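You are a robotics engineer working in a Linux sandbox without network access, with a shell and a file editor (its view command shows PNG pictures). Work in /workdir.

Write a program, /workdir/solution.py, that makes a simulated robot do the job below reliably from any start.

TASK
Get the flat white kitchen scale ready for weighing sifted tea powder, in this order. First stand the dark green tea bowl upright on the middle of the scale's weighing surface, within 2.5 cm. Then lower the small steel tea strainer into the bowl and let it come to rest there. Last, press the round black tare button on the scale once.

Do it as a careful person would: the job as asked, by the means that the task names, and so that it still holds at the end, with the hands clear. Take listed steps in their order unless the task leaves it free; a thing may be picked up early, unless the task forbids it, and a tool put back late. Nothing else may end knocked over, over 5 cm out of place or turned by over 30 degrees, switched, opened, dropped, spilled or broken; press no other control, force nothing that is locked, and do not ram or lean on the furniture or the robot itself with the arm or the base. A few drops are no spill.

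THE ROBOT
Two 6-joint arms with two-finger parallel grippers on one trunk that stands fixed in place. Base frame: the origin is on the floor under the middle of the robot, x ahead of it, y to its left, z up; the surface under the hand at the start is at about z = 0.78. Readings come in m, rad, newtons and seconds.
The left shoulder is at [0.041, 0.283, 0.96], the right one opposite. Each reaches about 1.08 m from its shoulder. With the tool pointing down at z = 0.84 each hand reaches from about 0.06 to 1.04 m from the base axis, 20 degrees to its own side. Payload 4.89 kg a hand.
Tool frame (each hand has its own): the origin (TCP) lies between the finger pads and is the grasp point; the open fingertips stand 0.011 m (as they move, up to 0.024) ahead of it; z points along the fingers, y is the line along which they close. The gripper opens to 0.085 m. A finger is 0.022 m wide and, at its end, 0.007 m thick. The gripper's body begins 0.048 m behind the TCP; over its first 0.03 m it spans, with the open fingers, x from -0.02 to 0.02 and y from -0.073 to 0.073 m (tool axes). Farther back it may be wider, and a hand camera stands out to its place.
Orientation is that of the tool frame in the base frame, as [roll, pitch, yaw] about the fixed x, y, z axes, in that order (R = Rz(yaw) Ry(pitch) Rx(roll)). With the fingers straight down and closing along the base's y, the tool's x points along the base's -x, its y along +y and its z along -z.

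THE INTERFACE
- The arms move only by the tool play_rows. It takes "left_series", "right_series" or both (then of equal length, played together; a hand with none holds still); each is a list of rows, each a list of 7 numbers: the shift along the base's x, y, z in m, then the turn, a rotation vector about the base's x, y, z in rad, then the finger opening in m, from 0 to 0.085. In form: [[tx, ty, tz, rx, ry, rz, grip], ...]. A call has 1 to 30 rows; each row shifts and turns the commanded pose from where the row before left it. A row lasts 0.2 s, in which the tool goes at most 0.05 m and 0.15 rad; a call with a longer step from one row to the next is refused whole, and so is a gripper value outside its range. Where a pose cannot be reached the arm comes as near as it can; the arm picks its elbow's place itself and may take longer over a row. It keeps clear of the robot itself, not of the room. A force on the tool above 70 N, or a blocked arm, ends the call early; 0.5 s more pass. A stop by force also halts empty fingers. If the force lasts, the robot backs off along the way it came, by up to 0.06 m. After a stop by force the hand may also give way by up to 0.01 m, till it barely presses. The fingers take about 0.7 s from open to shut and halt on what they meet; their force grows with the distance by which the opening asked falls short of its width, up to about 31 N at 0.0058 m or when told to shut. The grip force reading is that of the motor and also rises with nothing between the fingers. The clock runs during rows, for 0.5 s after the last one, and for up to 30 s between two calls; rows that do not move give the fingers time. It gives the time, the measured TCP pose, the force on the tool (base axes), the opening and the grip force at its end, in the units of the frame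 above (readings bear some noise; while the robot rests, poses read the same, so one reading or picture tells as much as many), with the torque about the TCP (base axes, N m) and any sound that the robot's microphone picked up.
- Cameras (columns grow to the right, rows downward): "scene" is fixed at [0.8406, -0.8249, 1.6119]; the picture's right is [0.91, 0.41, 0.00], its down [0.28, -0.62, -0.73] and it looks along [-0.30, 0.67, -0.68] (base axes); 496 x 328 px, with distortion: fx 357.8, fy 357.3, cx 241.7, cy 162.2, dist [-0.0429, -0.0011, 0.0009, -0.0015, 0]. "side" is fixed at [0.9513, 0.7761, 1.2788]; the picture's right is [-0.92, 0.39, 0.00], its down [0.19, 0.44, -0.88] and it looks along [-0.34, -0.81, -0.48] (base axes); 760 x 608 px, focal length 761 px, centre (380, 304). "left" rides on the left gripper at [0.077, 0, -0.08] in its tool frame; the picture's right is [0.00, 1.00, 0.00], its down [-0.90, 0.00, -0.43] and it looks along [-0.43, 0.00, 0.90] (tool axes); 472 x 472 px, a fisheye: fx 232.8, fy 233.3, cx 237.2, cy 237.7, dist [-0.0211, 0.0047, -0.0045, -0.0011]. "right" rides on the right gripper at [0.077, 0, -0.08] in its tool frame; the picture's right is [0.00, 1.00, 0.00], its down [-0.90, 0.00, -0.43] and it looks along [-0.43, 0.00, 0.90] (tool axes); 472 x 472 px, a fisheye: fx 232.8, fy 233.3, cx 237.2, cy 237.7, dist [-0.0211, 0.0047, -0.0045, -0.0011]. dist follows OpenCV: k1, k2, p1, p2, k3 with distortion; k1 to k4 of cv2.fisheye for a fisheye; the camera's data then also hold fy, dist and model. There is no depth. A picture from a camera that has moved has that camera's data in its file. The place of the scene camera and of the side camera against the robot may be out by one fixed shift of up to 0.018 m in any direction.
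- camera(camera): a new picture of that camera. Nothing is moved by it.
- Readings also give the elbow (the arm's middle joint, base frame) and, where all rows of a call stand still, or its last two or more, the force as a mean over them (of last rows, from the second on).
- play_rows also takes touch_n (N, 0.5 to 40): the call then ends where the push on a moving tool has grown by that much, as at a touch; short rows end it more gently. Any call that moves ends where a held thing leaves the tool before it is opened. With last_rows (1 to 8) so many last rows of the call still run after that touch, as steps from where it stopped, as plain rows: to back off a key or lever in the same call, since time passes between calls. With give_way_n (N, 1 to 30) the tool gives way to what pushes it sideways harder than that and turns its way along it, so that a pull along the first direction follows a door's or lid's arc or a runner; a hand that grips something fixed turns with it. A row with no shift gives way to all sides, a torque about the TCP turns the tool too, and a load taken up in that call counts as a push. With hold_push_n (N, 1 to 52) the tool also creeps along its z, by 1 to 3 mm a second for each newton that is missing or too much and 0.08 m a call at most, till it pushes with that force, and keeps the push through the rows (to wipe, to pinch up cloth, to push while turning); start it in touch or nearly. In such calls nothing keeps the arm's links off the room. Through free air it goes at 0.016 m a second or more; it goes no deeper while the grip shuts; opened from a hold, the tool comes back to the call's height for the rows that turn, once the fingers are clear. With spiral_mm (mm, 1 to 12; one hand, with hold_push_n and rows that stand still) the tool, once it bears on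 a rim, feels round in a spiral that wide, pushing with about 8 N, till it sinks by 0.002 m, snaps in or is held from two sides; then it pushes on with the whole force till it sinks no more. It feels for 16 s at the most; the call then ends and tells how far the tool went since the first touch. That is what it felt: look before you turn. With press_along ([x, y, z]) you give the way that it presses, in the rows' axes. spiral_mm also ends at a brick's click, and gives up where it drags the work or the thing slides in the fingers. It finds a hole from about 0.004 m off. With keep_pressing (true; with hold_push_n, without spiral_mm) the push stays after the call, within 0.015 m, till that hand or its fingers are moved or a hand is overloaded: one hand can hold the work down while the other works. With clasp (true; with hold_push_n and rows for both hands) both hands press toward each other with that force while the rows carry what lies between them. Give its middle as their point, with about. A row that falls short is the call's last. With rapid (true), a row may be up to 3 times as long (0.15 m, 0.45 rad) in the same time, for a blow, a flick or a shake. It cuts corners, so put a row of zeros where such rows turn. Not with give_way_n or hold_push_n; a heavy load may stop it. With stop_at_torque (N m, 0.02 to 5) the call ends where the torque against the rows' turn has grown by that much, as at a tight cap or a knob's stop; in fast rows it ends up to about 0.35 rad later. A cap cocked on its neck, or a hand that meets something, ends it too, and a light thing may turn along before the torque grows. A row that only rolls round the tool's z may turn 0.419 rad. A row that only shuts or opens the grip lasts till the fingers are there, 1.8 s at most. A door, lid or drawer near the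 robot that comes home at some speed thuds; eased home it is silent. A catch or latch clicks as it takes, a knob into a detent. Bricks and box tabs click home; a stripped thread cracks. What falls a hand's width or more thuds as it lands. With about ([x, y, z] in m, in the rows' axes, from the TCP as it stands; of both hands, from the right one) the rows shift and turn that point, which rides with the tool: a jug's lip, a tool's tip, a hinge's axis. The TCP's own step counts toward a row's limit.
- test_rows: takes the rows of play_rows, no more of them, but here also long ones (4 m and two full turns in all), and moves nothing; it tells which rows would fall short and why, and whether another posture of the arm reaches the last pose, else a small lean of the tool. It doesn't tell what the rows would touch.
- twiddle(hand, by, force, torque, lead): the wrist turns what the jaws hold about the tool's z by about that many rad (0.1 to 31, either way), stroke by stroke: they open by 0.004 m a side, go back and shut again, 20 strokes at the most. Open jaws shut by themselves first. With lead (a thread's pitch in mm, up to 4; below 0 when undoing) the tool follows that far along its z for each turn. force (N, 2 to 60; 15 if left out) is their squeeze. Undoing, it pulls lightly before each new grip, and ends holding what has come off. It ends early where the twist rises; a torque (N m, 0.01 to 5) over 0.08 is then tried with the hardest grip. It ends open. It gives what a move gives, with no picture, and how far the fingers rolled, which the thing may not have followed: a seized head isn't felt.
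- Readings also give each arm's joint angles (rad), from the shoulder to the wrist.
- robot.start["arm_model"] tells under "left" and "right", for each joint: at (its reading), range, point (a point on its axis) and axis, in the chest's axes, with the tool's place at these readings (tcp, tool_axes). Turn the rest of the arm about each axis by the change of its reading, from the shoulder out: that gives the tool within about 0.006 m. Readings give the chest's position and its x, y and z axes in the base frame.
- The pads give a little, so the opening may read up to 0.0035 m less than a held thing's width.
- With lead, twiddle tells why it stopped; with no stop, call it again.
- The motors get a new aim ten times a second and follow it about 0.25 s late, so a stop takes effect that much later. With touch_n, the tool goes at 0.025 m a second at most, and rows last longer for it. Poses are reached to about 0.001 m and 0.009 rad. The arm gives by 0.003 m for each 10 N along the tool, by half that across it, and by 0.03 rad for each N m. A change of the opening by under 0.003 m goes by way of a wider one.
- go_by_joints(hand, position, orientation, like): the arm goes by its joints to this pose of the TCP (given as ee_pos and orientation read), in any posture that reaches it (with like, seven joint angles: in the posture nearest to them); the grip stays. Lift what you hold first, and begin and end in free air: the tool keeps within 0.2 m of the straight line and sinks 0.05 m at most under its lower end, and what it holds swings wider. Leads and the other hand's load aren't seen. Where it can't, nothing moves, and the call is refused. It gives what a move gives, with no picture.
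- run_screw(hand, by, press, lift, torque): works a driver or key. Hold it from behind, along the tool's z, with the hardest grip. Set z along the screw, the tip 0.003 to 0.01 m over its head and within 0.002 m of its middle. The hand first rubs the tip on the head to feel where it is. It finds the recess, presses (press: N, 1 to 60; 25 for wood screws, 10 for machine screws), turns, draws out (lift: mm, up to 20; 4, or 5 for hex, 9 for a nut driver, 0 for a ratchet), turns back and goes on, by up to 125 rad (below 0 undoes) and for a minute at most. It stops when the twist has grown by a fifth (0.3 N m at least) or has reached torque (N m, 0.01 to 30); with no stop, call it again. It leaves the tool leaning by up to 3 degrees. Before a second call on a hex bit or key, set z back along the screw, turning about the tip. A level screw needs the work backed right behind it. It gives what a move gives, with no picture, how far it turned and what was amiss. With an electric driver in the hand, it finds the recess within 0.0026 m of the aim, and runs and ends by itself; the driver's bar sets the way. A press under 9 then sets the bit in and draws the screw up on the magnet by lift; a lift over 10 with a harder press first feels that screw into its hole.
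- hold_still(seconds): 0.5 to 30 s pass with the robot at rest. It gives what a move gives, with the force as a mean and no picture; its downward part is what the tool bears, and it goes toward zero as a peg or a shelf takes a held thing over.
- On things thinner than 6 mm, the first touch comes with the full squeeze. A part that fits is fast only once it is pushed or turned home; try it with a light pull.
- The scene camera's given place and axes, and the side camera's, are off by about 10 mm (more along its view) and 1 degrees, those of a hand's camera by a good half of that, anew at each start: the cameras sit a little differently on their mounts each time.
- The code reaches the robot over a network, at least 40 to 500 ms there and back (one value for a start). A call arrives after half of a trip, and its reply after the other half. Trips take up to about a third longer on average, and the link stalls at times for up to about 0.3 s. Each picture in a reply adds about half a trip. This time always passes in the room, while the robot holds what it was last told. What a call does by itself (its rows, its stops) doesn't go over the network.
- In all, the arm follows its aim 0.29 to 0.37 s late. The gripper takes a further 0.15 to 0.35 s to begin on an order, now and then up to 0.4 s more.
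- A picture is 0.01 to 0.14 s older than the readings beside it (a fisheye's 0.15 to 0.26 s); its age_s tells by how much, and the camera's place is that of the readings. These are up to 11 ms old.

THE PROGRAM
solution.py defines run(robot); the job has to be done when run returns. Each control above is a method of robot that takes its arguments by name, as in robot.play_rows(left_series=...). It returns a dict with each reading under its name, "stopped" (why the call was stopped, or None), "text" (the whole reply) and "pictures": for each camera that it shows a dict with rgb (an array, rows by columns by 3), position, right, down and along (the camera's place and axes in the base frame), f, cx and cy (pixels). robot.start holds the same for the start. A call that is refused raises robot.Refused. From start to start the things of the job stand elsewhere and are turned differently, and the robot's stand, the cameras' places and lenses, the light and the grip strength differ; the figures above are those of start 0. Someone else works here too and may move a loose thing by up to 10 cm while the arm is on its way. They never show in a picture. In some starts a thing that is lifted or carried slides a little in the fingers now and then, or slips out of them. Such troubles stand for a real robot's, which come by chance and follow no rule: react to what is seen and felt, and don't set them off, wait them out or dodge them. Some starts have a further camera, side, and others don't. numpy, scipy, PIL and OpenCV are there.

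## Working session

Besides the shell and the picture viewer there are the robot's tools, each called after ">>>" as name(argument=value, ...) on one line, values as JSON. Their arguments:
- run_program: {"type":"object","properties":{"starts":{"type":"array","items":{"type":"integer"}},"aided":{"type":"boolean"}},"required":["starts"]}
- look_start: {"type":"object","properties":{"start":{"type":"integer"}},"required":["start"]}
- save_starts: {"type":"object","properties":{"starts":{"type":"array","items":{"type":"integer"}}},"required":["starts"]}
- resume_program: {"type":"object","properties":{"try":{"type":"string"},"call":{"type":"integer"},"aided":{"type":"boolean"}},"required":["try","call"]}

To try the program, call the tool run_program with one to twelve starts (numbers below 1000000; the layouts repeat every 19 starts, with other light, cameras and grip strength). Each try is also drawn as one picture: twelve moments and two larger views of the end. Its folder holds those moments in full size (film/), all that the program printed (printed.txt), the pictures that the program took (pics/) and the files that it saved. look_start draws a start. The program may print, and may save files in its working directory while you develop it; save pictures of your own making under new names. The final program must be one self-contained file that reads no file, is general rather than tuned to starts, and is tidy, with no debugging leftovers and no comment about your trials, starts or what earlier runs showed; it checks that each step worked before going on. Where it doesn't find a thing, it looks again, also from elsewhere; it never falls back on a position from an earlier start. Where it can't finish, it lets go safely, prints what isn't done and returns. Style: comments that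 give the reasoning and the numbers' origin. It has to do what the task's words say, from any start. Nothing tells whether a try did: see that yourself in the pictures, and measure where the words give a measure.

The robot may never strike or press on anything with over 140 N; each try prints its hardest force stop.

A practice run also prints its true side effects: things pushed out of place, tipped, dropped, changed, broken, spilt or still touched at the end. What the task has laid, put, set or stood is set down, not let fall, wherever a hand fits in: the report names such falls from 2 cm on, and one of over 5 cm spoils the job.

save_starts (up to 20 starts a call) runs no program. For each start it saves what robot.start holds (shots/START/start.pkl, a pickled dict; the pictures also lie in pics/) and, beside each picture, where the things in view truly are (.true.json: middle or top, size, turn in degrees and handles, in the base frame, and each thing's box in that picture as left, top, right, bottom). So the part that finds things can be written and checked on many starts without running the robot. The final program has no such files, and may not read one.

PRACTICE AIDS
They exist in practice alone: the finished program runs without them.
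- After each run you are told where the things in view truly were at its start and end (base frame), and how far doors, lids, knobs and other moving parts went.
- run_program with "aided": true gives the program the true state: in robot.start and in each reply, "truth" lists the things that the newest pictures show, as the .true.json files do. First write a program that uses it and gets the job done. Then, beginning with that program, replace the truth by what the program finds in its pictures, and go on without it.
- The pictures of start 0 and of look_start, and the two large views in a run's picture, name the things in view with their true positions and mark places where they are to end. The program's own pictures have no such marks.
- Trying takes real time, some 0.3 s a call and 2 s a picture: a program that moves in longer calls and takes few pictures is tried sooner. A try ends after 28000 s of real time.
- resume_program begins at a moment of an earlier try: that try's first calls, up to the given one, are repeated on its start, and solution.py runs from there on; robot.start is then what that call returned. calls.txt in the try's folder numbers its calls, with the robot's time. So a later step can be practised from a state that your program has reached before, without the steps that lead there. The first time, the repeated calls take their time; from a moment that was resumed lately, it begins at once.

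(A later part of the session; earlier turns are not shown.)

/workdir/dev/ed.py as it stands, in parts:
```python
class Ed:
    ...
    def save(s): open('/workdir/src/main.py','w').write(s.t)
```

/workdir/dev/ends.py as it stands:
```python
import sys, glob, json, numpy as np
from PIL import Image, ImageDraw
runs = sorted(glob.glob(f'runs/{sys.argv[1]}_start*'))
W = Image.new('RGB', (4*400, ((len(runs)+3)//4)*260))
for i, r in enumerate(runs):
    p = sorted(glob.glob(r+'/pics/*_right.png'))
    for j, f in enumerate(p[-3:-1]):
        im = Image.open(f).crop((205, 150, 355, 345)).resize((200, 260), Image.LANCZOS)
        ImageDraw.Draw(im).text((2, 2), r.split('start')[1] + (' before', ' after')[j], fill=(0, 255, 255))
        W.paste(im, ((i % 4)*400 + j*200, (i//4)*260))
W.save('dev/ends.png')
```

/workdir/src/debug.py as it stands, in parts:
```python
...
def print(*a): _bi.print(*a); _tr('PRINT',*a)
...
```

View /workdir/dev/slip204.png

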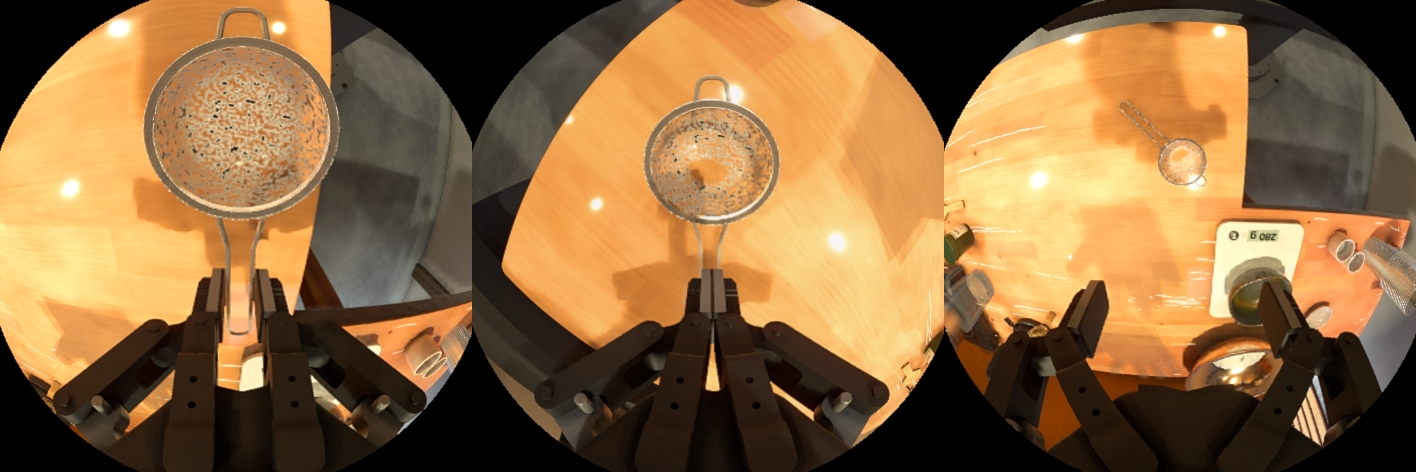

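View /workdir/dev/ends.png

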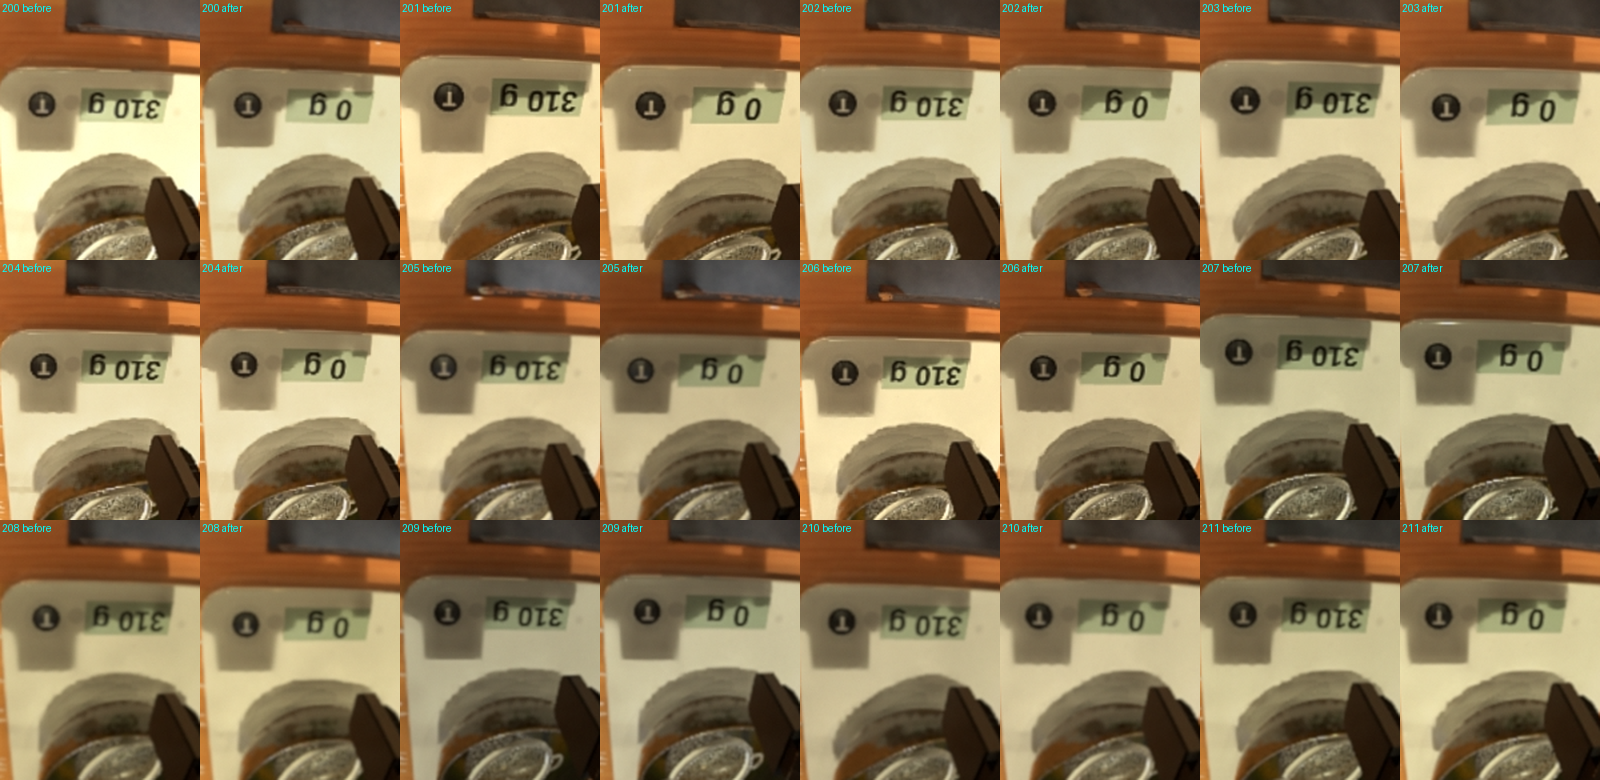

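>>> run_program(starts=[212,213,214,215,216,217,218,219,220,221,222,223])

```text
start 212: the program ran to its end; ended at 150 s after 75 calls; force stops 0; side effects: none; picture: runs/019_start212/film.png
truly, at the start (base frame, m): tea bowl middle [0.813, 0.313, 0.81], turned 122.0 degrees; kitchen scale pan top [0.698, -0.08, 0.798], turned -90.0 degrees; tea strainer middle [0.343, -0.317, 0.804], turned -112.0 degrees; kitchen scale tare button middle [0.594, -0.135, 0.799], slid to -0.0 (shut 0.0, open 0.002); plastic cup middle [0.632, 0.229, 0.926], turned -90.0 degrees; plastic cup middle [0.632, 0.229, 0.921], turned -90.0 degrees; plastic cup middle [0.632, 0.229, 0.916], turned -90.0 degrees; plastic cup middle [0.632, 0.229, 0.911], turned -90.0 degrees; plastic cup middle [0.632, 0.229, 0.906], turned -90.0 degrees; plastic cup middle [0.632, 0.229, 0.901], turned -90.0 degrees; plastic cup middle [0.632, 0.229, 0.896], turned -90.0 degrees; plastic cup middle [0.632, 0.229, 0.891], turned -90.0 degrees; plastic cup middle [0.632, 0.229, 0.886], turned -90.0 degrees; plastic cup middle [0.632, 0.229, 0.881], turned -90.0 degrees; plastic cup middle [0.632, 0.229, 0.876], turned -90.0 degrees; plastic cup middle [0.632, 0.229, 0.872], turned -90.0 degrees
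truly, at the end (base frame, m): tea bowl middle [0.698, -0.082, 0.828], turned 111.0 degrees; kitchen scale pan top [0.698, -0.08, 0.798], turned -90.0 degrees; tea strainer middle [0.695, -0.125, 0.856], turned 91.0 degrees; kitchen scale tare button middle [0.594, -0.135, 0.799], slid to -0.0 (shut 0.0, open 0.002); plastic cup middle [0.632, 0.229, 0.926], turned -90.0 degrees; plastic cup middle [0.632, 0.229, 0.921], turned -90.0 degrees; plastic cup middle [0.632, 0.229, 0.916], turned -90.0 degrees; plastic cup middle [0.632, 0.229, 0.911], turned -90.0 degrees; plastic cup middle [0.632, 0.229, 0.906], turned -90.0 degrees; plastic cup middle [0.632, 0.229, 0.901], turned -90.0 degrees; plastic cup middle [0.632, 0.229, 0.896], turned -90.0 degrees; plastic cup middle [0.632, 0.229, 0.891], turned -90.0 degrees; plastic cup middle [0.632, 0.229, 0.886], turned -90.0 degrees; plastic cup middle [0.632, 0.229, 0.881], turned -90.0 degrees; plastic cup middle [0.632, 0.229, 0.876], turned -90.0 degrees; plastic cup middle [0.632, 0.229, 0.872], turned -90.0 degrees
truly, parts that move: kitchen scale tare button slides from 0 (shut) to 2 (open) mm: -0 at the start, -0 to -0 on the way, -0 at the end
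Trying the strainer again: it is no longer where it was.
Done: the bowl stands 1 mm from the middle of the scale, the strainer rests in it, and tare is pressed.

start 213: the program ran to its end; ended at 141 s after 78 calls; force stops 0; side effects: none; picture: runs/019_start213/film.png
truly, at the start (base frame, m): tea bowl middle [0.769, 0.346, 0.81], turned -166.0 degrees; kitchen scale pan top [0.698, -0.08, 0.798], turned -90.0 degrees; tea strainer middle [0.276, -0.368, 0.804], turned -61.0 degrees; kitchen scale tare button middle [0.594, -0.135, 0.799], slid to -0.0 (shut 0.0, open 0.002); plastic cup middle [0.632, 0.229, 0.926], turned -90.0 degrees; plastic cup middle [0.632, 0.229, 0.921], turned -90.0 degrees; plastic cup middle [0.632, 0.229, 0.916], turned -90.0 degrees; plastic cup middle [0.632, 0.229, 0.911], turned -90.0 degrees; plastic cup middle [0.632, 0.229, 0.906], turned -90.0 degrees; kitchen scale middle [0.68, -0.08, 0.789], turned -90.0 degrees; plastic cup middle [0.632, 0.229, 0.901], turned -90.0 degrees; plastic cup middle [0.632, 0.229, 0.896], turned -90.0 degrees; plastic cup middle [0.632, 0.229, 0.891], turned -90.0 degrees; plastic cup middle [0.632, 0.229, 0.886], turned -90.0 degrees; plastic cup middle [0.632, 0.229, 0.881], turned -90.0 degrees; plastic cup middle [0.632, 0.229, 0.876], turned -90.0 degrees
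truly, at the end (base frame, m): tea bowl middle [0.7, -0.084, 0.828], turned 143.0 degrees; kitchen scale pan top [0.698, -0.08, 0.798], turned -90.0 degrees; tea strainer middle [0.701, -0.125, 0.855], turned 89.0 degrees; kitchen scale tare button middle [0.594, -0.135, 0.799], slid to -0.0 (shut 0.0, open 0.002); plastic cup middle [0.632, 0.229, 0.926], turned -90.0 degrees; plastic cup middle [0.632, 0.229, 0.921], turned -90.0 degrees; plastic cup middle [0.632, 0.229, 0.916], turned -90.0 degrees; plastic cup middle [0.632, 0.229, 0.911], turned -90.0 degrees; plastic cup middle [0.632, 0.229, 0.906], turned -90.0 degrees; plastic cup middle [0.632, 0.229, 0.901], turned -90.0 degrees; plastic cup middle [0.632, 0.229, 0.896], turned -90.0 degrees; plastic cup middle [0.632, 0.229, 0.891], turned -90.0 degrees; plastic cup middle [0.632, 0.229, 0.886], turned -90.0 degrees; plastic cup middle [0.632, 0.229, 0.881], turned -90.0 degrees; plastic cup middle [0.632, 0.229, 0.876], turned -90.0 degrees; plastic cup middle [0.632, 0.229, 0.872], turned -90.0 degrees
truly, parts that move: kitchen scale tare button slides from 0 (shut) to 2 (open) mm: -0 at the start, -0 to -0 on the way, -0 at the end
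Trying the bowl again: it is no longer where it was.
Done: the bowl stands 3 mm from the middle of the scale, the strainer rests in it, and tare is pressed.

start 214: the program ran to its end; ended at 163 s after 97 calls; force stops 0; side effects: none; picture: runs/019_start214/film.png
truly, at the start (base frame, m): tea bowl middle [0.821, 0.384, 0.81], turned 57.0 degrees; kitchen scale pan top [0.698, -0.03, 0.798], turned -90.0 degrees; tea strainer middle [0.475, -0.387, 0.804], turned 106.0 degrees; kitchen scale tare button middle [0.594, -0.085, 0.799], slid to -0.0 (shut 0.0, open 0.002); plastic cup middle [0.632, 0.279, 0.926], turned -90.0 degrees; plastic cup middle [0.632, 0.279, 0.921], turned -90.0 degrees; plastic cup middle [0.632, 0.279, 0.916], turned -90.0 degrees; plastic cup middle [0.632, 0.279, 0.911], turned -90.0 degrees; plastic cup middle [0.632, 0.279, 0.906], turned -90.0 degrees; plastic cup middle [0.632, 0.279, 0.901], turned -90.0 degrees; plastic cup middle [0.632, 0.279, 0.896], turned -90.0 degrees; plastic cup middle [0.632, 0.279, 0.891], turned -90.0 degrees; plastic cup middle [0.632, 0.279, 0.886], turned -90.0 degrees; plastic cup middle [0.632, 0.279, 0.881], turned -90.0 degrees; plastic cup middle [0.632, 0.279, 0.876], turned -90.0 degrees; plastic cup middle [0.632, 0.279, 0.872], turned -90.0 degrees
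truly, at the end (base frame, m): tea bowl middle [0.697, -0.031, 0.828], turned 34.0 degrees; kitchen scale pan top [0.698, -0.03, 0.798], turned -90.0 degrees; tea strainer middle [0.703, -0.076, 0.856], turned 90.0 degrees; kitchen scale tare button middle [0.594, -0.085, 0.799], slid to -0.0 (shut 0.0, open 0.002); plastic cup middle [0.632, 0.279, 0.926], turned -90.0 degrees; plastic cup middle [0.632, 0.279, 0.921], turned -90.0 degrees; plastic cup middle [0.632, 0.279, 0.916], turned -90.0 degrees; plastic cup middle [0.632, 0.279, 0.911], turned -90.0 degrees; plastic cup middle [0.632, 0.279, 0.906], turned -90.0 degrees; plastic cup middle [0.632, 0.279, 0.901], turned -90.0 degrees; plastic cup middle [0.632, 0.279, 0.896], turned -90.0 degrees; plastic cup middle [0.632, 0.279, 0.891], turned -90.0 degrees; plastic cup middle [0.632, 0.279, 0.886], turned -90.0 degrees; plastic cup middle [0.632, 0.279, 0.881], turned -90.0 degrees; plastic cup middle [0.632, 0.279, 0.876], turned -90.0 degrees; plastic cup middle [0.632, 0.279, 0.872], turned -90.0 degrees
truly, parts that move: kitchen scale tare button slides from 0 (shut) to 2 (open) mm: -0 at the start, -0 to -0 on the way, -0 at the end
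Trying the strainer again: it slipped out of the fingers.
Trying the strainer again: it slipped out of the fingers.
Done: the bowl stands 1 mm from the middle of the scale, the strainer rests in it, and tare is pressed.

start 215: the program ran to its end; ended at 130 s after 75 calls; force stops 0; side effects: none; picture: runs/019_start215/film.png
truly, at the start (base frame, m): tea bowl middle [0.839, 0.378, 0.81], turned -47.0 degrees; kitchen scale pan top [0.698, -0.03, 0.798], turned -90.0 degrees; tea strainer middle [0.384, -0.201, 0.804], turned -167.0 degrees; kitchen scale tare button middle [0.594, -0.085, 0.799], slid to -0.0 (shut 0.0, open 0.002); plastic cup middle [0.632, 0.279, 0.926], turned -90.0 degrees; plastic cup middle [0.632, 0.279, 0.921], turned -90.0 degrees; plastic cup middle [0.632, 0.279, 0.916], turned -90.0 degrees; plastic cup middle [0.632, 0.279, 0.911], turned -90.0 degrees; plastic cup middle [0.632, 0.279, 0.906], turned -90.0 degrees; plastic cup middle [0.632, 0.279, 0.901], turned -90.0 degrees; plastic cup middle [0.632, 0.279, 0.896], turned -90.0 degrees; plastic cup middle [0.632, 0.279, 0.891], turned -90.0 degrees; plastic cup middle [0.632, 0.279, 0.886], turned -90.0 degrees; plastic cup middle [0.632, 0.279, 0.881], turned -90.0 degrees; plastic cup middle [0.632, 0.279, 0.876], turned -90.0 degrees; plastic cup middle [0.632, 0.279, 0.872], turned -90.0 degrees
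truly, at the end (base frame, m): tea bowl middle [0.699, -0.026, 0.828], turned -108.0 degrees; kitchen scale pan top [0.698, -0.03, 0.798], turned -90.0 degrees; tea strainer middle [0.697, -0.07, 0.855], turned 89.0 degrees; kitchen scale tare button middle [0.594, -0.085, 0.799], slid to -0.0 (shut 0.0, open 0.002); plastic cup middle [0.632, 0.279, 0.926], turned -90.0 degrees; plastic cup middle [0.632, 0.279, 0.921], turned -90.0 degrees; plastic cup middle [0.632, 0.279, 0.916], turned -90.0 degrees; plastic cup middle [0.632, 0.279, 0.911], turned -90.0 degrees; plastic cup middle [0.632, 0.279, 0.906], turned -90.0 degrees; plastic cup middle [0.632, 0.279, 0.901], turned -90.0 degrees; plastic cup middle [0.632, 0.279, 0.896], turned -90.0 degrees; plastic cup middle [0.632, 0.279, 0.891], turned -90.0 degrees; plastic cup middle [0.632, 0.279, 0.886], turned -90.0 degrees; plastic cup middle [0.632, 0.279, 0.881], turned -90.0 degrees; plastic cup middle [0.632, 0.279, 0.876], turned -90.0 degrees; plastic cup middle [0.632, 0.279, 0.872], turned -90.0 degrees
truly, parts that move: kitchen scale tare button slides from 0 (shut) to 2 (open) mm: -0 at the start, -0 to -0 on the way, -0 at the end
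Trying the bowl again: it is no longer where it was.
Done: the bowl stands 2 mm from the middle of the scale, the strainer rests in it, and tare is pressed.

start 216: the program ran to its end; ended at 141 s after 79 calls; force stops 0; side effects: none; picture: runs/019_start216/film.png
truly, at the start (base frame, m): tea bowl middle [0.872, 0.402, 0.81], turned -149.0 degrees; kitchen scale pan top [0.698, 0.02, 0.798], turned -90.0 degrees; tea strainer middle [0.384, -0.401, 0.804], turned -136.0 degrees; kitchen scale tare button middle [0.594, -0.035, 0.799], slid to -0.0 (shut 0.0, open 0.002); plastic cup middle [0.632, 0.329, 0.926], turned -90.0 degrees; plastic cup middle [0.632, 0.329, 0.921], turned -90.0 degrees; plastic cup middle [0.632, 0.329, 0.916], turned -90.0 degrees; plastic cup middle [0.632, 0.329, 0.911], turned -90.0 degrees; plastic cup middle [0.632, 0.329, 0.906], turned -90.0 degrees; plastic cup middle [0.632, 0.329, 0.901], turned -90.0 degrees; plastic cup middle [0.632, 0.329, 0.896], turned -90.0 degrees; plastic cup middle [0.632, 0.329, 0.891], turned -90.0 degrees; plastic cup middle [0.632, 0.329, 0.886], turned -90.0 degrees; plastic cup middle [0.632, 0.329, 0.881], turned -90.0 degrees; plastic cup middle [0.632, 0.329, 0.876], turned -90.0 degrees; plastic cup middle [0.632, 0.329, 0.872], turned -90.0 degrees
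truly, at the end (base frame, m): tea bowl middle [0.699, 0.017, 0.828], turned -165.0 degrees; kitchen scale pan top [0.698, 0.02, 0.798], turned -90.0 degrees; tea strainer middle [0.699, -0.029, 0.855], turned 90.0 degrees; kitchen scale tare button middle [0.594, -0.035, 0.799], slid to -0.0 (shut 0.0, open 0.002); plastic cup middle [0.632, 0.329, 0.926], turned -90.0 degrees; plastic cup middle [0.632, 0.329, 0.921], turned -90.0 degrees; plastic cup middle [0.632, 0.329, 0.916], turned -90.0 degrees; plastic cup middle [0.632, 0.329, 0.911], turned -90.0 degrees; plastic cup middle [0.632, 0.329, 0.906], turned -90.0 degrees; plastic cup middle [0.632, 0.329, 0.901], turned -90.0 degrees; plastic cup middle [0.632, 0.329, 0.896], turned -90.0 degrees; plastic cup middle [0.632, 0.329, 0.891], turned -90.0 degrees; plastic cup middle [0.632, 0.329, 0.886], turned -90.0 degrees; plastic cup middle [0.632, 0.329, 0.881], turned -90.0 degrees; plastic cup middle [0.632, 0.329, 0.876], turned -90.0 degrees; plastic cup middle [0.632, 0.329, 0.872], turned -90.0 degrees
truly, parts that move: kitchen scale tare button slides from 0 (shut) to 2 (open) mm: -0 at the start, -0 to -0 on the way, -0 at the end
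Trying the strainer again: it slipped out of the fingers.
Done: the bowl stands 3 mm from the middle of the scale, the strainer rests in it, and tare is pressed.

start 217: the program ran to its end; ended at 176 s after 86 calls; force stops 0; side effects: none; picture: runs/019_start217/film.png
truly, at the start (base frame, m): tea bowl middle [0.829, 0.348, 0.81], turned 136.0 degrees; kitchen scale pan top [0.748, -0.03, 0.798], turned -90.0 degrees; tea strainer middle [0.352, -0.298, 0.804], turned -135.0 degrees; kitchen scale tare button middle [0.644, -0.085, 0.799], slid to -0.0 (shut 0.0, open 0.002); plastic cup middle [0.682, 0.279, 0.926], turned -90.0 degrees; plastic cup middle [0.682, 0.279, 0.921], turned -90.0 degrees; plastic cup middle [0.682, 0.279, 0.916], turned -90.0 degrees; plastic cup middle [0.682, 0.279, 0.911], turned -90.0 degrees; plastic cup middle [0.682, 0.279, 0.906], turned -90.0 degrees; plastic cup middle [0.682, 0.279, 0.901], turned -90.0 degrees; plastic cup middle [0.682, 0.279, 0.896], turned -90.0 degrees; plastic cup middle [0.682, 0.279, 0.891], turned -90.0 degrees; plastic cup middle [0.682, 0.279, 0.886], turned -90.0 degrees; plastic cup middle [0.682, 0.279, 0.881], turned -90.0 degrees; plastic cup middle [0.682, 0.279, 0.876], turned -90.0 degrees; plastic cup middle [0.682, 0.279, 0.872], turned -90.0 degrees
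truly, at the end (base frame, m): tea bowl middle [0.749, -0.031, 0.828], turned 95.0 degrees; kitchen scale pan top [0.748, -0.03, 0.798], turned -90.0 degrees; tea strainer middle [0.753, -0.076, 0.856], turned 88.0 degrees; kitchen scale tare button middle [0.644, -0.085, 0.799], slid to -0.0 (shut 0.0, open 0.002); plastic cup middle [0.682, 0.279, 0.926], turned -90.0 degrees; plastic cup middle [0.682, 0.279, 0.921], turned -90.0 degrees; plastic cup middle [0.682, 0.279, 0.916], turned -90.0 degrees; plastic cup middle [0.682, 0.279, 0.911], turned -90.0 degrees; plastic cup middle [0.682, 0.279, 0.906], turned -90.0 degrees; plastic cup middle [0.682, 0.279, 0.901], turned -90.0 degrees; plastic cup middle [0.682, 0.279, 0.896], turned -90.0 degrees; plastic cup middle [0.682, 0.279, 0.891], turned -90.0 degrees; plastic cup middle [0.682, 0.279, 0.886], turned -90.0 degrees; plastic cup middle [0.682, 0.279, 0.881], turned -90.0 degrees; plastic cup middle [0.682, 0.279, 0.876], turned -90.0 degrees; plastic cup middle [0.682, 0.279, 0.872], turned -90.0 degrees
truly, parts that move: kitchen scale tare button slides from 0 (shut) to 2 (open) mm: -0 at the start, -0 to -0 on the way, -0 at the end
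Trying the strainer again: it has slid in the fingers.
While the right hand backed off, it slipped out of the fingers.
Done: the bowl stands 2 mm from the middle of the scale, the strainer rests in it, and tare is pressed.

start 218: the program ran to its end; ended at 128 s after 67 calls; force stops 0; side effects: none; picture: runs/019_start218/film.png
truly, at the start (base frame, m): tea bowl middle [0.81, 0.348, 0.81], turned -136.0 degrees; kitchen scale pan top [0.698, -0.03, 0.798], turned -90.0 degrees; tea strainer middle [0.354, -0.451, 0.804], turned -129.0 degrees; kitchen scale tare button middle [0.594, -0.085, 0.799], slid to -0.0 (shut 0.0, open 0.002); plastic cup middle [0.632, 0.279, 0.926], turned -90.0 degrees; plastic cup middle [0.632, 0.279, 0.921], turned -90.0 degrees; plastic cup middle [0.632, 0.279, 0.916], turned -90.0 degrees; plastic cup middle [0.632, 0.279, 0.911], turned -90.0 degrees; plastic cup middle [0.632, 0.279, 0.906], turned -90.0 degrees; plastic cup middle [0.632, 0.279, 0.901], turned -90.0 degrees; plastic cup middle [0.632, 0.279, 0.896], turned -90.0 degrees; plastic cup middle [0.632, 0.279, 0.891], turned -90.0 degrees; plastic cup middle [0.632, 0.279, 0.886], turned -90.0 degrees; plastic cup middle [0.632, 0.279, 0.881], turned -90.0 degrees; plastic cup middle [0.632, 0.279, 0.876], turned -90.0 degrees; plastic cup middle [0.632, 0.279, 0.872], turned -90.0 degrees
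truly, at the end (base frame, m): tea bowl middle [0.7, -0.034, 0.828], turned -165.0 degrees; kitchen scale pan top [0.698, -0.03, 0.798], turned -90.0 degrees; tea strainer middle [0.702, -0.076, 0.855], turned 89.0 degrees; kitchen scale tare button middle [0.594, -0.085, 0.799], slid to -0.0 (shut 0.0, open 0.002); plastic cup middle [0.632, 0.279, 0.926], turned -90.0 degrees; plastic cup middle [0.632, 0.279, 0.921], turned -90.0 degrees; plastic cup middle [0.632, 0.279, 0.916], turned -90.0 degrees; plastic cup middle [0.632, 0.279, 0.911], turned -90.0 degrees; plastic cup middle [0.632, 0.279, 0.906], turned -90.0 degrees; plastic cup middle [0.632, 0.279, 0.901], turned -90.0 degrees; plastic cup middle [0.632, 0.279, 0.896], turned -90.0 degrees; plastic cup middle [0.632, 0.279, 0.891], turned -90.0 degrees; plastic cup middle [0.632, 0.279, 0.886], turned -90.0 degrees; plastic cup middle [0.632, 0.279, 0.881], turned -90.0 degrees; plastic cup middle [0.632, 0.279, 0.876], turned -90.0 degrees; plastic cup middle [0.632, 0.279, 0.872], turned -90.0 degrees
truly, parts that move: kitchen scale tare button slides from 0 (shut) to 2 (open) mm: -0 at the start, -0 to -0 on the way, -0 at the end
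Done: the bowl stands 4 mm from the middle of the scale, the strainer rests in it, and tare is pressed.

start 219: the program ran to its end; ended at 110 s after 67 calls; force stops 0; side effects: none; picture: runs/019_start219/film.png
truly, at the start (base frame, m): tea bowl middle [0.888, 0.442, 0.81], turned 1.0 degrees; kitchen scale pan top [0.698, 0.02, 0.798], turned -90.0 degrees; tea strainer middle [0.317, -0.124, 0.804], turned 170.0 degrees; kitchen scale tare button middle [0.594, -0.035, 0.799], slid to -0.0 (shut 0.0, open 0.002); plastic cup middle [0.632, 0.329, 0.926], turned -90.0 degrees; plastic cup middle [0.632, 0.329, 0.921], turned -90.0 degrees; plastic cup middle [0.632, 0.329, 0.916], turned -90.0 degrees; plastic cup middle [0.632, 0.329, 0.911], turned -90.0 degrees; plastic cup middle [0.632, 0.329, 0.906], turned -90.0 degrees; plastic cup middle [0.632, 0.329, 0.901], turned -90.0 degrees; plastic cup middle [0.632, 0.329, 0.896], turned -90.0 degrees; plastic cup middle [0.632, 0.329, 0.891], turned -90.0 degrees; plastic cup middle [0.632, 0.329, 0.886], turned -90.0 degrees; plastic cup middle [0.632, 0.329, 0.881], turned -90.0 degrees; plastic cup middle [0.632, 0.329, 0.876], turned -90.0 degrees; plastic cup middle [0.632, 0.329, 0.872], turned -90.0 degrees
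truly, at the end (base frame, m): tea bowl middle [0.698, 0.021, 0.828], turned -16.0 degrees; kitchen scale pan top [0.698, 0.02, 0.798], turned -90.0 degrees; tea strainer middle [0.698, -0.025, 0.855], turned 92.0 degrees; kitchen scale tare button middle [0.594, -0.035, 0.799], slid to -0.0 (shut 0.0, open 0.002); plastic cup middle [0.632, 0.329, 0.926], turned -90.0 degrees; plastic cup middle [0.632, 0.329, 0.921], turned -90.0 degrees; plastic cup middle [0.632, 0.329, 0.916], turned -90.0 degrees; plastic cup middle [0.632, 0.329, 0.911], turned -90.0 degrees; plastic cup middle [0.632, 0.329, 0.906], turned -90.0 degrees; plastic cup middle [0.632, 0.329, 0.901], turned -90.0 degrees; plastic cup middle [0.632, 0.329, 0.896], turned -90.0 degrees; plastic cup middle [0.632, 0.329, 0.891], turned -90.0 degrees; plastic cup middle [0.632, 0.329, 0.886], turned -90.0 degrees; plastic cup middle [0.632, 0.329, 0.881], turned -90.0 degrees; plastic cup middle [0.632, 0.329, 0.876], turned -90.0 degrees; plastic cup middle [0.632, 0.329, 0.872], turned -90.0 degrees
truly, parts that move: kitchen scale tare button slides from 0 (shut) to 2 (open) mm: -0 at the start, -0 to -0 on the way, -0 at the end
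Done: the bowl stands 2 mm from the middle of the scale, the strainer rests in it, and tare is pressed.

start 220: the program ran to its end; ended at 135 s after 77 calls; force stops 0; side effects: none; picture: runs/019_start220/film.png
truly, at the start (base frame, m): tea bowl middle [0.865, 0.402, 0.81], turned 90.0 degrees; kitchen scale pan top [0.698, -0.03, 0.798], turned -90.0 degrees; tea strainer middle [0.297, -0.356, 0.803], turned -2.0 degrees; kitchen scale tare button middle [0.594, -0.085, 0.799], slid to -0.0 (shut 0.0, open 0.002); plastic cup middle [0.632, 0.279, 0.926], turned -90.0 degrees; plastic cup middle [0.632, 0.279, 0.921], turned -90.0 degrees; plastic cup middle [0.632, 0.279, 0.916], turned -90.0 degrees; plastic cup middle [0.632, 0.279, 0.911], turned -90.0 degrees; plastic cup middle [0.632, 0.279, 0.906], turned -90.0 degrees; plastic cup middle [0.632, 0.279, 0.901], turned -90.0 degrees; plastic cup middle [0.632, 0.279, 0.896], turned -90.0 degrees; plastic cup middle [0.632, 0.279, 0.891], turned -90.0 degrees; plastic cup middle [0.632, 0.279, 0.886], turned -90.0 degrees; plastic cup middle [0.632, 0.279, 0.881], turned -90.0 degrees; plastic cup middle [0.632, 0.279, 0.876], turned -90.0 degrees; plastic cup middle [0.632, 0.279, 0.872], turned -90.0 degrees
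truly, at the end (base frame, m): tea bowl middle [0.701, -0.031, 0.828], turned 42.0 degrees; kitchen scale pan top [0.698, -0.03, 0.798], turned -90.0 degrees; tea strainer middle [0.705, -0.074, 0.855], turned 88.0 degrees; kitchen scale tare button middle [0.594, -0.085, 0.799], slid to -0.0 (shut 0.0, open 0.002); plastic cup middle [0.632, 0.279, 0.926], turned -90.0 degrees; plastic cup middle [0.632, 0.279, 0.921], turned -90.0 degrees; plastic cup middle [0.632, 0.279, 0.916], turned -90.0 degrees; plastic cup middle [0.632, 0.279, 0.911], turned -90.0 degrees; plastic cup middle [0.632, 0.279, 0.906], turned -90.0 degrees; plastic cup middle [0.632, 0.279, 0.901], turned -90.0 degrees; plastic cup middle [0.632, 0.279, 0.896], turned -90.0 degrees; plastic cup middle [0.632, 0.279, 0.891], turned -90.0 degrees; plastic cup middle [0.632, 0.279, 0.886], turned -90.0 degrees; plastic cup middle [0.632, 0.279, 0.881], turned -90.0 degrees; plastic cup middle [0.632, 0.279, 0.876], turned -90.0 degrees; plastic cup middle [0.632, 0.279, 0.872], turned -90.0 degrees
truly, parts that move: kitchen scale tare button slides from 0 (shut) to 2 (open) mm: -0 at the start, -0 to -0 on the way, -0 at the end
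Trying the bowl again: it is no longer where it was.
Done: the bowl stands 4 mm from the middle of the scale, the strainer rests in it, and tare is pressed.

start 221: the program ran to its end; ended at 118 s after 77 calls; force stops 0; side effects: none; picture: runs/019_start221/film.png
truly, at the start (base frame, m): tea bowl middle [0.868, 0.341, 0.81], turned -153.0 degrees; kitchen scale pan top [0.698, -0.03, 0.798], turned -90.0 degrees; tea strainer middle [0.308, -0.195, 0.804], turned -177.0 degrees; kitchen scale tare button middle [0.594, -0.085, 0.799], slid to -0.0 (shut 0.0, open 0.002); plastic cup middle [0.632, 0.279, 0.926], turned -90.0 degrees; plastic cup middle [0.632, 0.279, 0.921], turned -90.0 degrees; plastic cup middle [0.632, 0.279, 0.916], turned -90.0 degrees; plastic cup middle [0.632, 0.279, 0.911], turned -90.0 degrees; plastic cup middle [0.632, 0.279, 0.906], turned -90.0 degrees; plastic cup middle [0.632, 0.279, 0.901], turned -90.0 degrees; plastic cup middle [0.632, 0.279, 0.896], turned -90.0 degrees; plastic cup middle [0.632, 0.279, 0.891], turned -90.0 degrees; plastic cup middle [0.632, 0.279, 0.886], turned -90.0 degrees; plastic cup middle [0.632, 0.279, 0.881], turned -90.0 degrees; plastic cup middle [0.632, 0.279, 0.876], turned -90.0 degrees; plastic cup middle [0.632, 0.279, 0.872], turned -90.0 degrees
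truly, at the end (base frame, m): tea bowl middle [0.701, -0.029, 0.828], turned -168.0 degrees; kitchen scale pan top [0.698, -0.03, 0.798], turned -90.0 degrees; tea strainer middle [0.7, -0.071, 0.855], turned 91.0 degrees; kitchen scale tare button middle [0.594, -0.085, 0.799], slid to -0.0 (shut 0.0, open 0.002); plastic cup middle [0.632, 0.279, 0.926], turned -90.0 degrees; plastic cup middle [0.632, 0.279, 0.921], turned -90.0 degrees; plastic cup middle [0.632, 0.279, 0.916], turned -90.0 degrees; plastic cup middle [0.632, 0.279, 0.911], turned -90.0 degrees; plastic cup middle [0.632, 0.279, 0.906], turned -90.0 degrees; plastic cup middle [0.632, 0.279, 0.901], turned -90.0 degrees; plastic cup middle [0.632, 0.279, 0.896], turned -90.0 degrees; plastic cup middle [0.632, 0.279, 0.891], turned -90.0 degrees; plastic cup middle [0.632, 0.279, 0.886], turned -90.0 degrees; plastic cup middle [0.632, 0.279, 0.881], turned -90.0 degrees; plastic cup middle [0.632, 0.279, 0.876], turned -90.0 degrees; plastic cup middle [0.632, 0.279, 0.872], turned -90.0 degrees
truly, parts that move: kitchen scale tare button slides from 0 (shut) to 2 (open) mm: -0 at the start, -0 to -0 on the way, -0 at the end
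Trying the bowl again: it is no longer where it was.
Done: the bowl stands 1 mm from the middle of the scale, the strainer rests in it, and tare is pressed.

start 222: the program ran to its end; ended at 156 s after 88 calls; force stops 0; side effects: none; picture: runs/019_start222/film.png
truly, at the start (base frame, m): tea bowl middle [0.876, 0.269, 0.81], turned 79.0 degrees; kitchen scale pan top [0.698, -0.08, 0.798], turned -90.0 degrees; tea strainer middle [0.291, -0.449, 0.804], turned -111.0 degrees; kitchen scale tare button middle [0.594, -0.135, 0.799], slid to -0.0 (shut 0.0, open 0.002); plastic cup middle [0.632, 0.229, 0.926], turned -90.0 degrees; plastic cup middle [0.632, 0.229, 0.921], turned -90.0 degrees; plastic cup middle [0.632, 0.229, 0.916], turned -90.0 degrees; plastic cup middle [0.632, 0.229, 0.911], turned -90.0 degrees; plastic cup middle [0.632, 0.229, 0.906], turned -90.0 degrees; plastic cup middle [0.632, 0.229, 0.901], turned -90.0 degrees; plastic cup middle [0.632, 0.229, 0.896], turned -90.0 degrees; plastic cup middle [0.632, 0.229, 0.891], turned -90.0 degrees; plastic cup middle [0.632, 0.229, 0.886], turned -90.0 degrees; plastic cup middle [0.632, 0.229, 0.881], turned -90.0 degrees; plastic cup middle [0.632, 0.229, 0.876], turned -90.0 degrees; plastic cup middle [0.632, 0.229, 0.872], turned -90.0 degrees
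truly, at the end (base frame, m): tea bowl middle [0.699, -0.082, 0.828], turned 79.0 degrees; kitchen scale pan top [0.698, -0.08, 0.798], turned -90.0 degrees; tea strainer middle [0.703, -0.125, 0.855], turned 91.0 degrees; kitchen scale tare button middle [0.594, -0.135, 0.799], slid to -0.0 (shut 0.0, open 0.002); plastic cup middle [0.632, 0.229, 0.926], turned -90.0 degrees; plastic cup middle [0.632, 0.229, 0.921], turned -90.0 degrees; plastic cup middle [0.632, 0.229, 0.916], turned -90.0 degrees; plastic cup middle [0.632, 0.229, 0.911], turned -90.0 degrees; plastic cup middle [0.632, 0.229, 0.906], turned -90.0 degrees; plastic cup middle [0.632, 0.229, 0.901], turned -90.0 degrees; plastic cup middle [0.632, 0.229, 0.896], turned -90.0 degrees; plastic cup middle [0.632, 0.229, 0.891], turned -90.0 degrees; plastic cup middle [0.632, 0.229, 0.886], turned -90.0 degrees; plastic cup middle [0.632, 0.229, 0.881], turned -90.0 degrees; plastic cup middle [0.632, 0.229, 0.876], turned -90.0 degrees; plastic cup middle [0.632, 0.229, 0.872], turned -90.0 degrees
truly, parts that move: kitchen scale tare button slides from 0 (shut) to 2 (open) mm: -0 at the start, -0 to -0 on the way, -0 at the end
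Trying the strainer again: it has slid in the fingers.
Done: the bowl stands 1 mm from the middle of the scale, the strainer rests in it, and tare is pressed.

start 223: the program ran to its end; ended at 111 s after 67 calls; force stops 0; side effects: none; picture: runs/019_start223/film.png
truly, at the start (base frame, m): tea bowl middle [0.831, 0.238, 0.81], turned -22.0 degrees; kitchen scale pan top [0.698, -0.13, 0.798], turned -90.0 degrees; tea strainer middle [0.423, -0.227, 0.804], turned -176.0 degrees; kitchen scale tare button middle [0.594, -0.185, 0.799], slid to -0.0 (shut 0.0, open 0.002); plastic cup middle [0.632, 0.179, 0.926], turned -90.0 degrees; plastic cup middle [0.632, 0.179, 0.921], turned -90.0 degrees; plastic cup middle [0.632, 0.179, 0.916], turned -90.0 degrees; plastic cup middle [0.632, 0.179, 0.911], turned -90.0 degrees; plastic cup middle [0.632, 0.179, 0.906], turned -90.0 degrees; plastic cup middle [0.632, 0.179, 0.901], turned -90.0 degrees; plastic cup middle [0.632, 0.179, 0.896], turned -90.0 degrees; plastic cup middle [0.632, 0.179, 0.891], turned -90.0 degrees; plastic cup middle [0.632, 0.179, 0.886], turned -90.0 degrees; plastic cup middle [0.632, 0.179, 0.881], turned -90.0 degrees; plastic cup middle [0.632, 0.179, 0.876], turned -90.0 degrees; plastic cup middle [0.632, 0.179, 0.872], turned -90.0 degrees
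truly, at the end (base frame, m): tea bowl middle [0.7, -0.127, 0.828], turned 40.0 degrees; kitchen scale pan top [0.698, -0.13, 0.798], turned -90.0 degrees; tea strainer middle [0.703, -0.171, 0.855], turned 91.0 degrees; kitchen scale tare button middle [0.594, -0.185, 0.799], slid to -0.0 (shut 0.0, open 0.002); plastic cup middle [0.632, 0.179, 0.926], turned -90.0 degrees; plastic cup middle [0.632, 0.179, 0.921], turned -90.0 degrees; plastic cup middle [0.632, 0.179, 0.916], turned -90.0 degrees; plastic cup middle [0.632, 0.179, 0.911], turned -90.0 degrees; plastic cup middle [0.632, 0.179, 0.906], turned -90.0 degrees; plastic cup middle [0.632, 0.179, 0.901], turned -90.0 degrees; plastic cup middle [0.632, 0.179, 0.896], turned -90.0 degrees; plastic cup middle [0.632, 0.179, 0.891], turned -90.0 degrees; plastic cup middle [0.632, 0.179, 0.886], turned -90.0 degrees; plastic cup middle [0.632, 0.179, 0.881], turned -90.0 degrees; plastic cup middle [0.632, 0.179, 0.876], turned -90.0 degrees; plastic cup middle [0.632, 0.179, 0.872], turned -90.0 degrees
truly, parts that move: kitchen scale tare button slides from 0 (shut) to 2 (open) mm: -0 at the start, -0 to -0 on the way, -0 at the end
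Done: the bowl stands 4 mm from the middle of the scale, the strainer rests in it, and tare is pressed.
```

```bash
cd /workdir && python3 dev/ends.py 019 && for s in 214 216 217 222; do echo "== $s"; sed -n 30,80p runs/019_start$s/calls.txt | awk '{printf "%s:%s:%s ", $1,$2,substr($4,1,4)}'; echo; python3 - <<EOF
import glob, json
for f in sorted(glob.glob('runs/019_start$s/pics/*_right.json')):
    d=json.load(open(f)); print(f[-14:-11], [round(v,3) for v in d['position']], end='; ')
print()
EOF
done
```

```text
== 214
30:45.6:came 31:46.0:test 32:49.9:play 33:50.0:came 34:52.2:play 35:52.3:came 36:56.6:play 37:58.4:play 38:60.1:play 39:60.2:came 40:61.0:test 41:63.1:play 42:64.2:play 43:68.6:play 44:68.7:came 45:72.6:test 46:76.6:play 47:76.7:came 48:78.8:play 49:78.9:came 50:83.2:play 51:85.0:play 52:86.7:play 53:86.8:came 54:87.7:test 55:90.4:play 56:91.7:play 57:96.7:play 58:96.8:came 59:97.2:test 60:101.6:play 61:101.7:came 62:103.8:play 63:103.9:came 64:108.0:play 65:109.9:play 66:111.7:play 67:111.8:came 68:112.4:test 69:115.2:play 70:115.3:came 71:115.9:came 72:119.7:play 73:119.7:came 74:122.9:play 75:123.0:came 76:125.0:hold 77:130.4:play 78:131.5:hold 79:132.7:play 80:133.7:hold 
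000 [0.565, -0.192, 1.157]; 002 [0.362, -0.333, 1.151]; 036 [0.422, -0.347, 1.149]; 040 [0.462, -0.344, 0.971]; 042 [0.465, -0.344, 0.937]; 047 [0.465, -0.343, 0.927]; 054 [0.433, -0.265, 1.151]; 058 [0.471, -0.379, 0.97]; 060 [0.47, -0.372, 0.936]; 065 [0.47, -0.373, 0.926]; 072 [0.442, -0.223, 1.149]; 075 [0.474, -0.313, 0.971]; 078 [0.48, -0.312, 0.935]; 083 [0.48, -0.311, 0.924]; 087 [0.484, -0.164, 0.924]; 090 [0.673, -0.108, 0.968]; 093 [0.706, 0.011, 0.97]; 108 [0.704, -0.033, 1.026]; 111 [0.52, -0.083, 0.981]; 117 [0.514, -0.087, 0.981]; 119 [0.515, -0.088, 1.15]; 
== 216
30:49.8:came 31:50.6:test 32:53.8:play 33:54.1:came 34:56.4:play 35:56.7:came 36:60.9:play 37:62.9:play 38:64.8:play 39:65.0:came 40:66.2:test 41:69.8:play 42:71.2:play 43:74.2:play 44:74.5:came 45:75.2:test 46:77.8:play 47:78.0:came 48:80.2:play 49:80.5:came 50:84.7:play 51:86.7:play 52:88.5:play 53:88.8:came 54:89.9:test 55:94.4:play 56:94.6:came 57:95.4:came 58:99.3:play 59:99.5:came 60:102.6:play 61:102.9:came 62:104.9:hold 63:110.1:play 64:111.3:hold 65:112.6:play 66:113.8:hold 67:115.7:play 68:117.5:play 69:119.5:play 70:119.8:came 71:126.2:play 72:126.5:came 73:129.0:play 74:130.8:play 75:136.6:play 76:138.0:play 77:138.2:came 78:140.4:play 79:140.7:came 
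000 [0.386, -0.096, 1.234]; 002 [0.36, -0.329, 1.149]; 037 [0.313, -0.431, 1.147]; 041 [0.35, -0.434, 0.972]; 043 [0.35, -0.432, 0.935]; 048 [0.35, -0.431, 0.927]; 055 [0.317, -0.228, 1.148]; 058 [0.35, -0.309, 0.97]; 061 [0.35, -0.313, 0.936]; 066 [0.349, -0.31, 0.927]; 071 [0.477, -0.119, 0.926]; 073 [0.669, -0.059, 0.972]; 076 [0.699, 0.057, 0.974]; 088 [0.698, 0.015, 1.025]; 091 [0.515, -0.036, 0.98]; 097 [0.515, -0.037, 0.979]; 099 [0.515, -0.036, 1.149]; 
== 217
30:55.5:came 31:59.0:play 32:59.4:came 33:61.8:play 34:62.2:came 35:63.1:test 36:66.6:play 37:67.0:came 38:69.6:play 39:70.1:came 40:74.6:play 41:76.8:play 42:78.9:play 43:79.3:came 44:80.6:test 45:87.2:play 46:87.6:came 47:88.5:came 48:93.4:play 49:95.0:play 50:100.9:play 51:101.3:came 52:102.2:test 53:108.0:play 54:108.4:came 55:111.0:play 56:111.4:came 57:116.2:play 58:118.3:play 59:120.3:play 60:120.9:came 61:122.1:test 62:123.7:play 63:124.0:came 64:125.1:came 65:129.3:play 66:129.7:came 67:133.2:play 68:133.7:came 69:135.8:hold 70:141.5:play 71:142.9:hold 72:144.4:play 73:145.8:hold 74:147.8:play 75:149.8:play 76:152.1:play 77:152.6:came 78:159.3:play 79:159.7:came 80:163.2:play 
000 [0.475, -0.099, 1.163]; 002 [0.361, -0.333, 1.149]; 043 [0.282, -0.33, 1.15]; 047 [0.322, -0.332, 0.971]; 049 [0.321, -0.33, 0.935]; 054 [0.323, -0.33, 0.925]; 060 [0.532, -0.166, 0.958]; 066 [0.495, -0.161, 1.152]; 070 [0.514, -0.179, 0.969]; 072 [0.517, -0.174, 0.936]; 077 [0.516, -0.172, 0.926]; 082 [0.531, -0.166, 0.927]; 084 [0.719, -0.101, 0.97]; 087 [0.754, 0.01, 0.977]; 098 [0.753, -0.032, 1.025]; 101 [0.57, -0.082, 0.981]; 107 [0.568, -0.087, 0.981]; 109 [0.568, -0.086, 1.153]; 
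== 222
30:49.2:play 31:49.4:came 32:50.1:test 33:50.3:test 34:54.3:play 35:54.5:came 36:56.8:play 37:57.1:came 38:61.3:play 39:63.4:play 40:65.2:play 41:65.4:came 42:66.4:test 43:73.0:play 44:73.2:came 45:73.8:came 46:76.0:play 47:78.1:play 48:79.9:play 49:81.2:play 50:87.0:play 51:87.2:came 52:87.8:test 53:93.5:play 54:93.7:came 55:96.0:play 56:96.2:came 57:100.4:play 58:102.5:play 59:104.3:play 60:104.5:came 61:105.3:test 62:106.6:play 63:106.8:came 64:107.3:came 65:111.0:play 66:111.2:came 67:114.6:play 68:114.8:came 69:116.9:hold 70:122.7:play 71:123.9:hold 72:125.2:play 73:126.4:hold 74:127.6:play 75:128.8:hold 76:130.9:play 77:132.7:play 78:134.8:play 79:135.0:came 80:141.2:play 
000 [0.461, -0.157, 1.22]; 002 [0.363, -0.381, 1.15]; 038 [0.237, -0.491, 1.148]; 043 [0.293, -0.49, 0.975]; 045 [0.292, -0.491, 0.939]; 050 [0.288, -0.489, 0.928]; 056 [0.472, -0.212, 0.928]; 064 [0.447, -0.211, 1.148]; 068 [0.472, -0.222, 0.972]; 070 [0.471, -0.22, 0.935]; 075 [0.472, -0.221, 0.928]; 080 [0.478, -0.215, 0.928]; 082 [0.669, -0.154, 0.974]; 085 [0.7, -0.04, 0.976]; 098 [0.701, -0.08, 1.025]; 101 [0.517, -0.133, 0.981]; 107 [0.515, -0.134, 0.982]; 109 [0.515, -0.134, 1.149]; 
```

View /workdir/dev/ends.png

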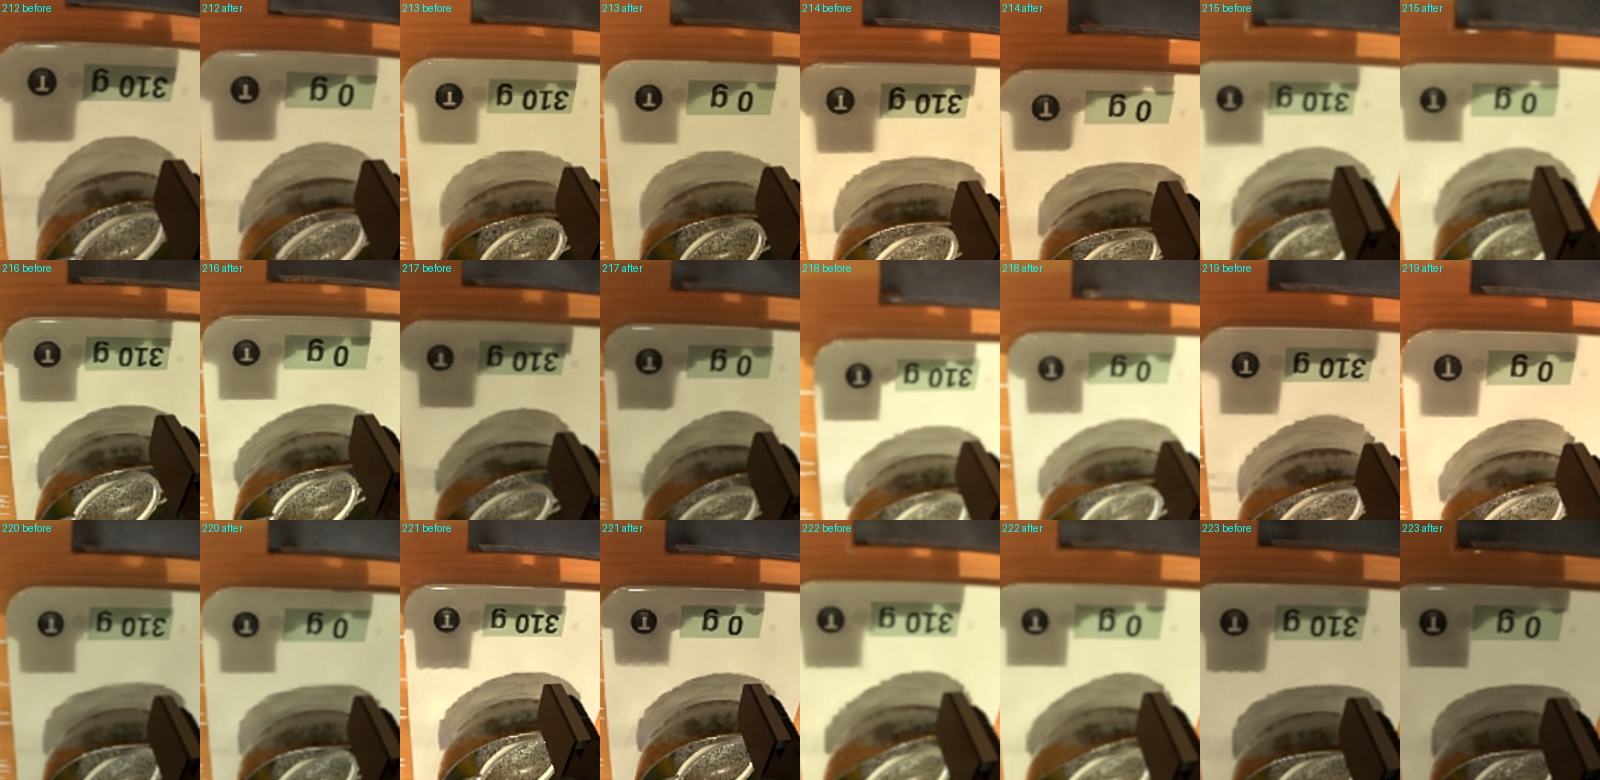

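```bash
cd /workdir && python3 - <<'EOF'
from PIL import Image, ImageDraw
items=[(214,'047'),(214,'054'),(214,'065'),(214,'072'),(216,'048'),(216,'055'),(217,'054'),(217,'060'),(217,'066'),(222,'050'),(222,'056'),(222,'064')]
S=380
W=Image.new('RGB',(S*4,S*3))
for i,(s,n) in enumerate(items):
    im=Image.open(f'runs/019_start{s}/pics/{n}_right.png').resize((S,S),Image.LANCZOS)
    ImageDraw.Draw(im).text((2,2),f'{s} {n}',fill=(0,255,255))
    W.paste(im,(S*(i%4),S*(i//4)))
W.save('dev/slips.png')
EOF
```

```text
(no output)
```

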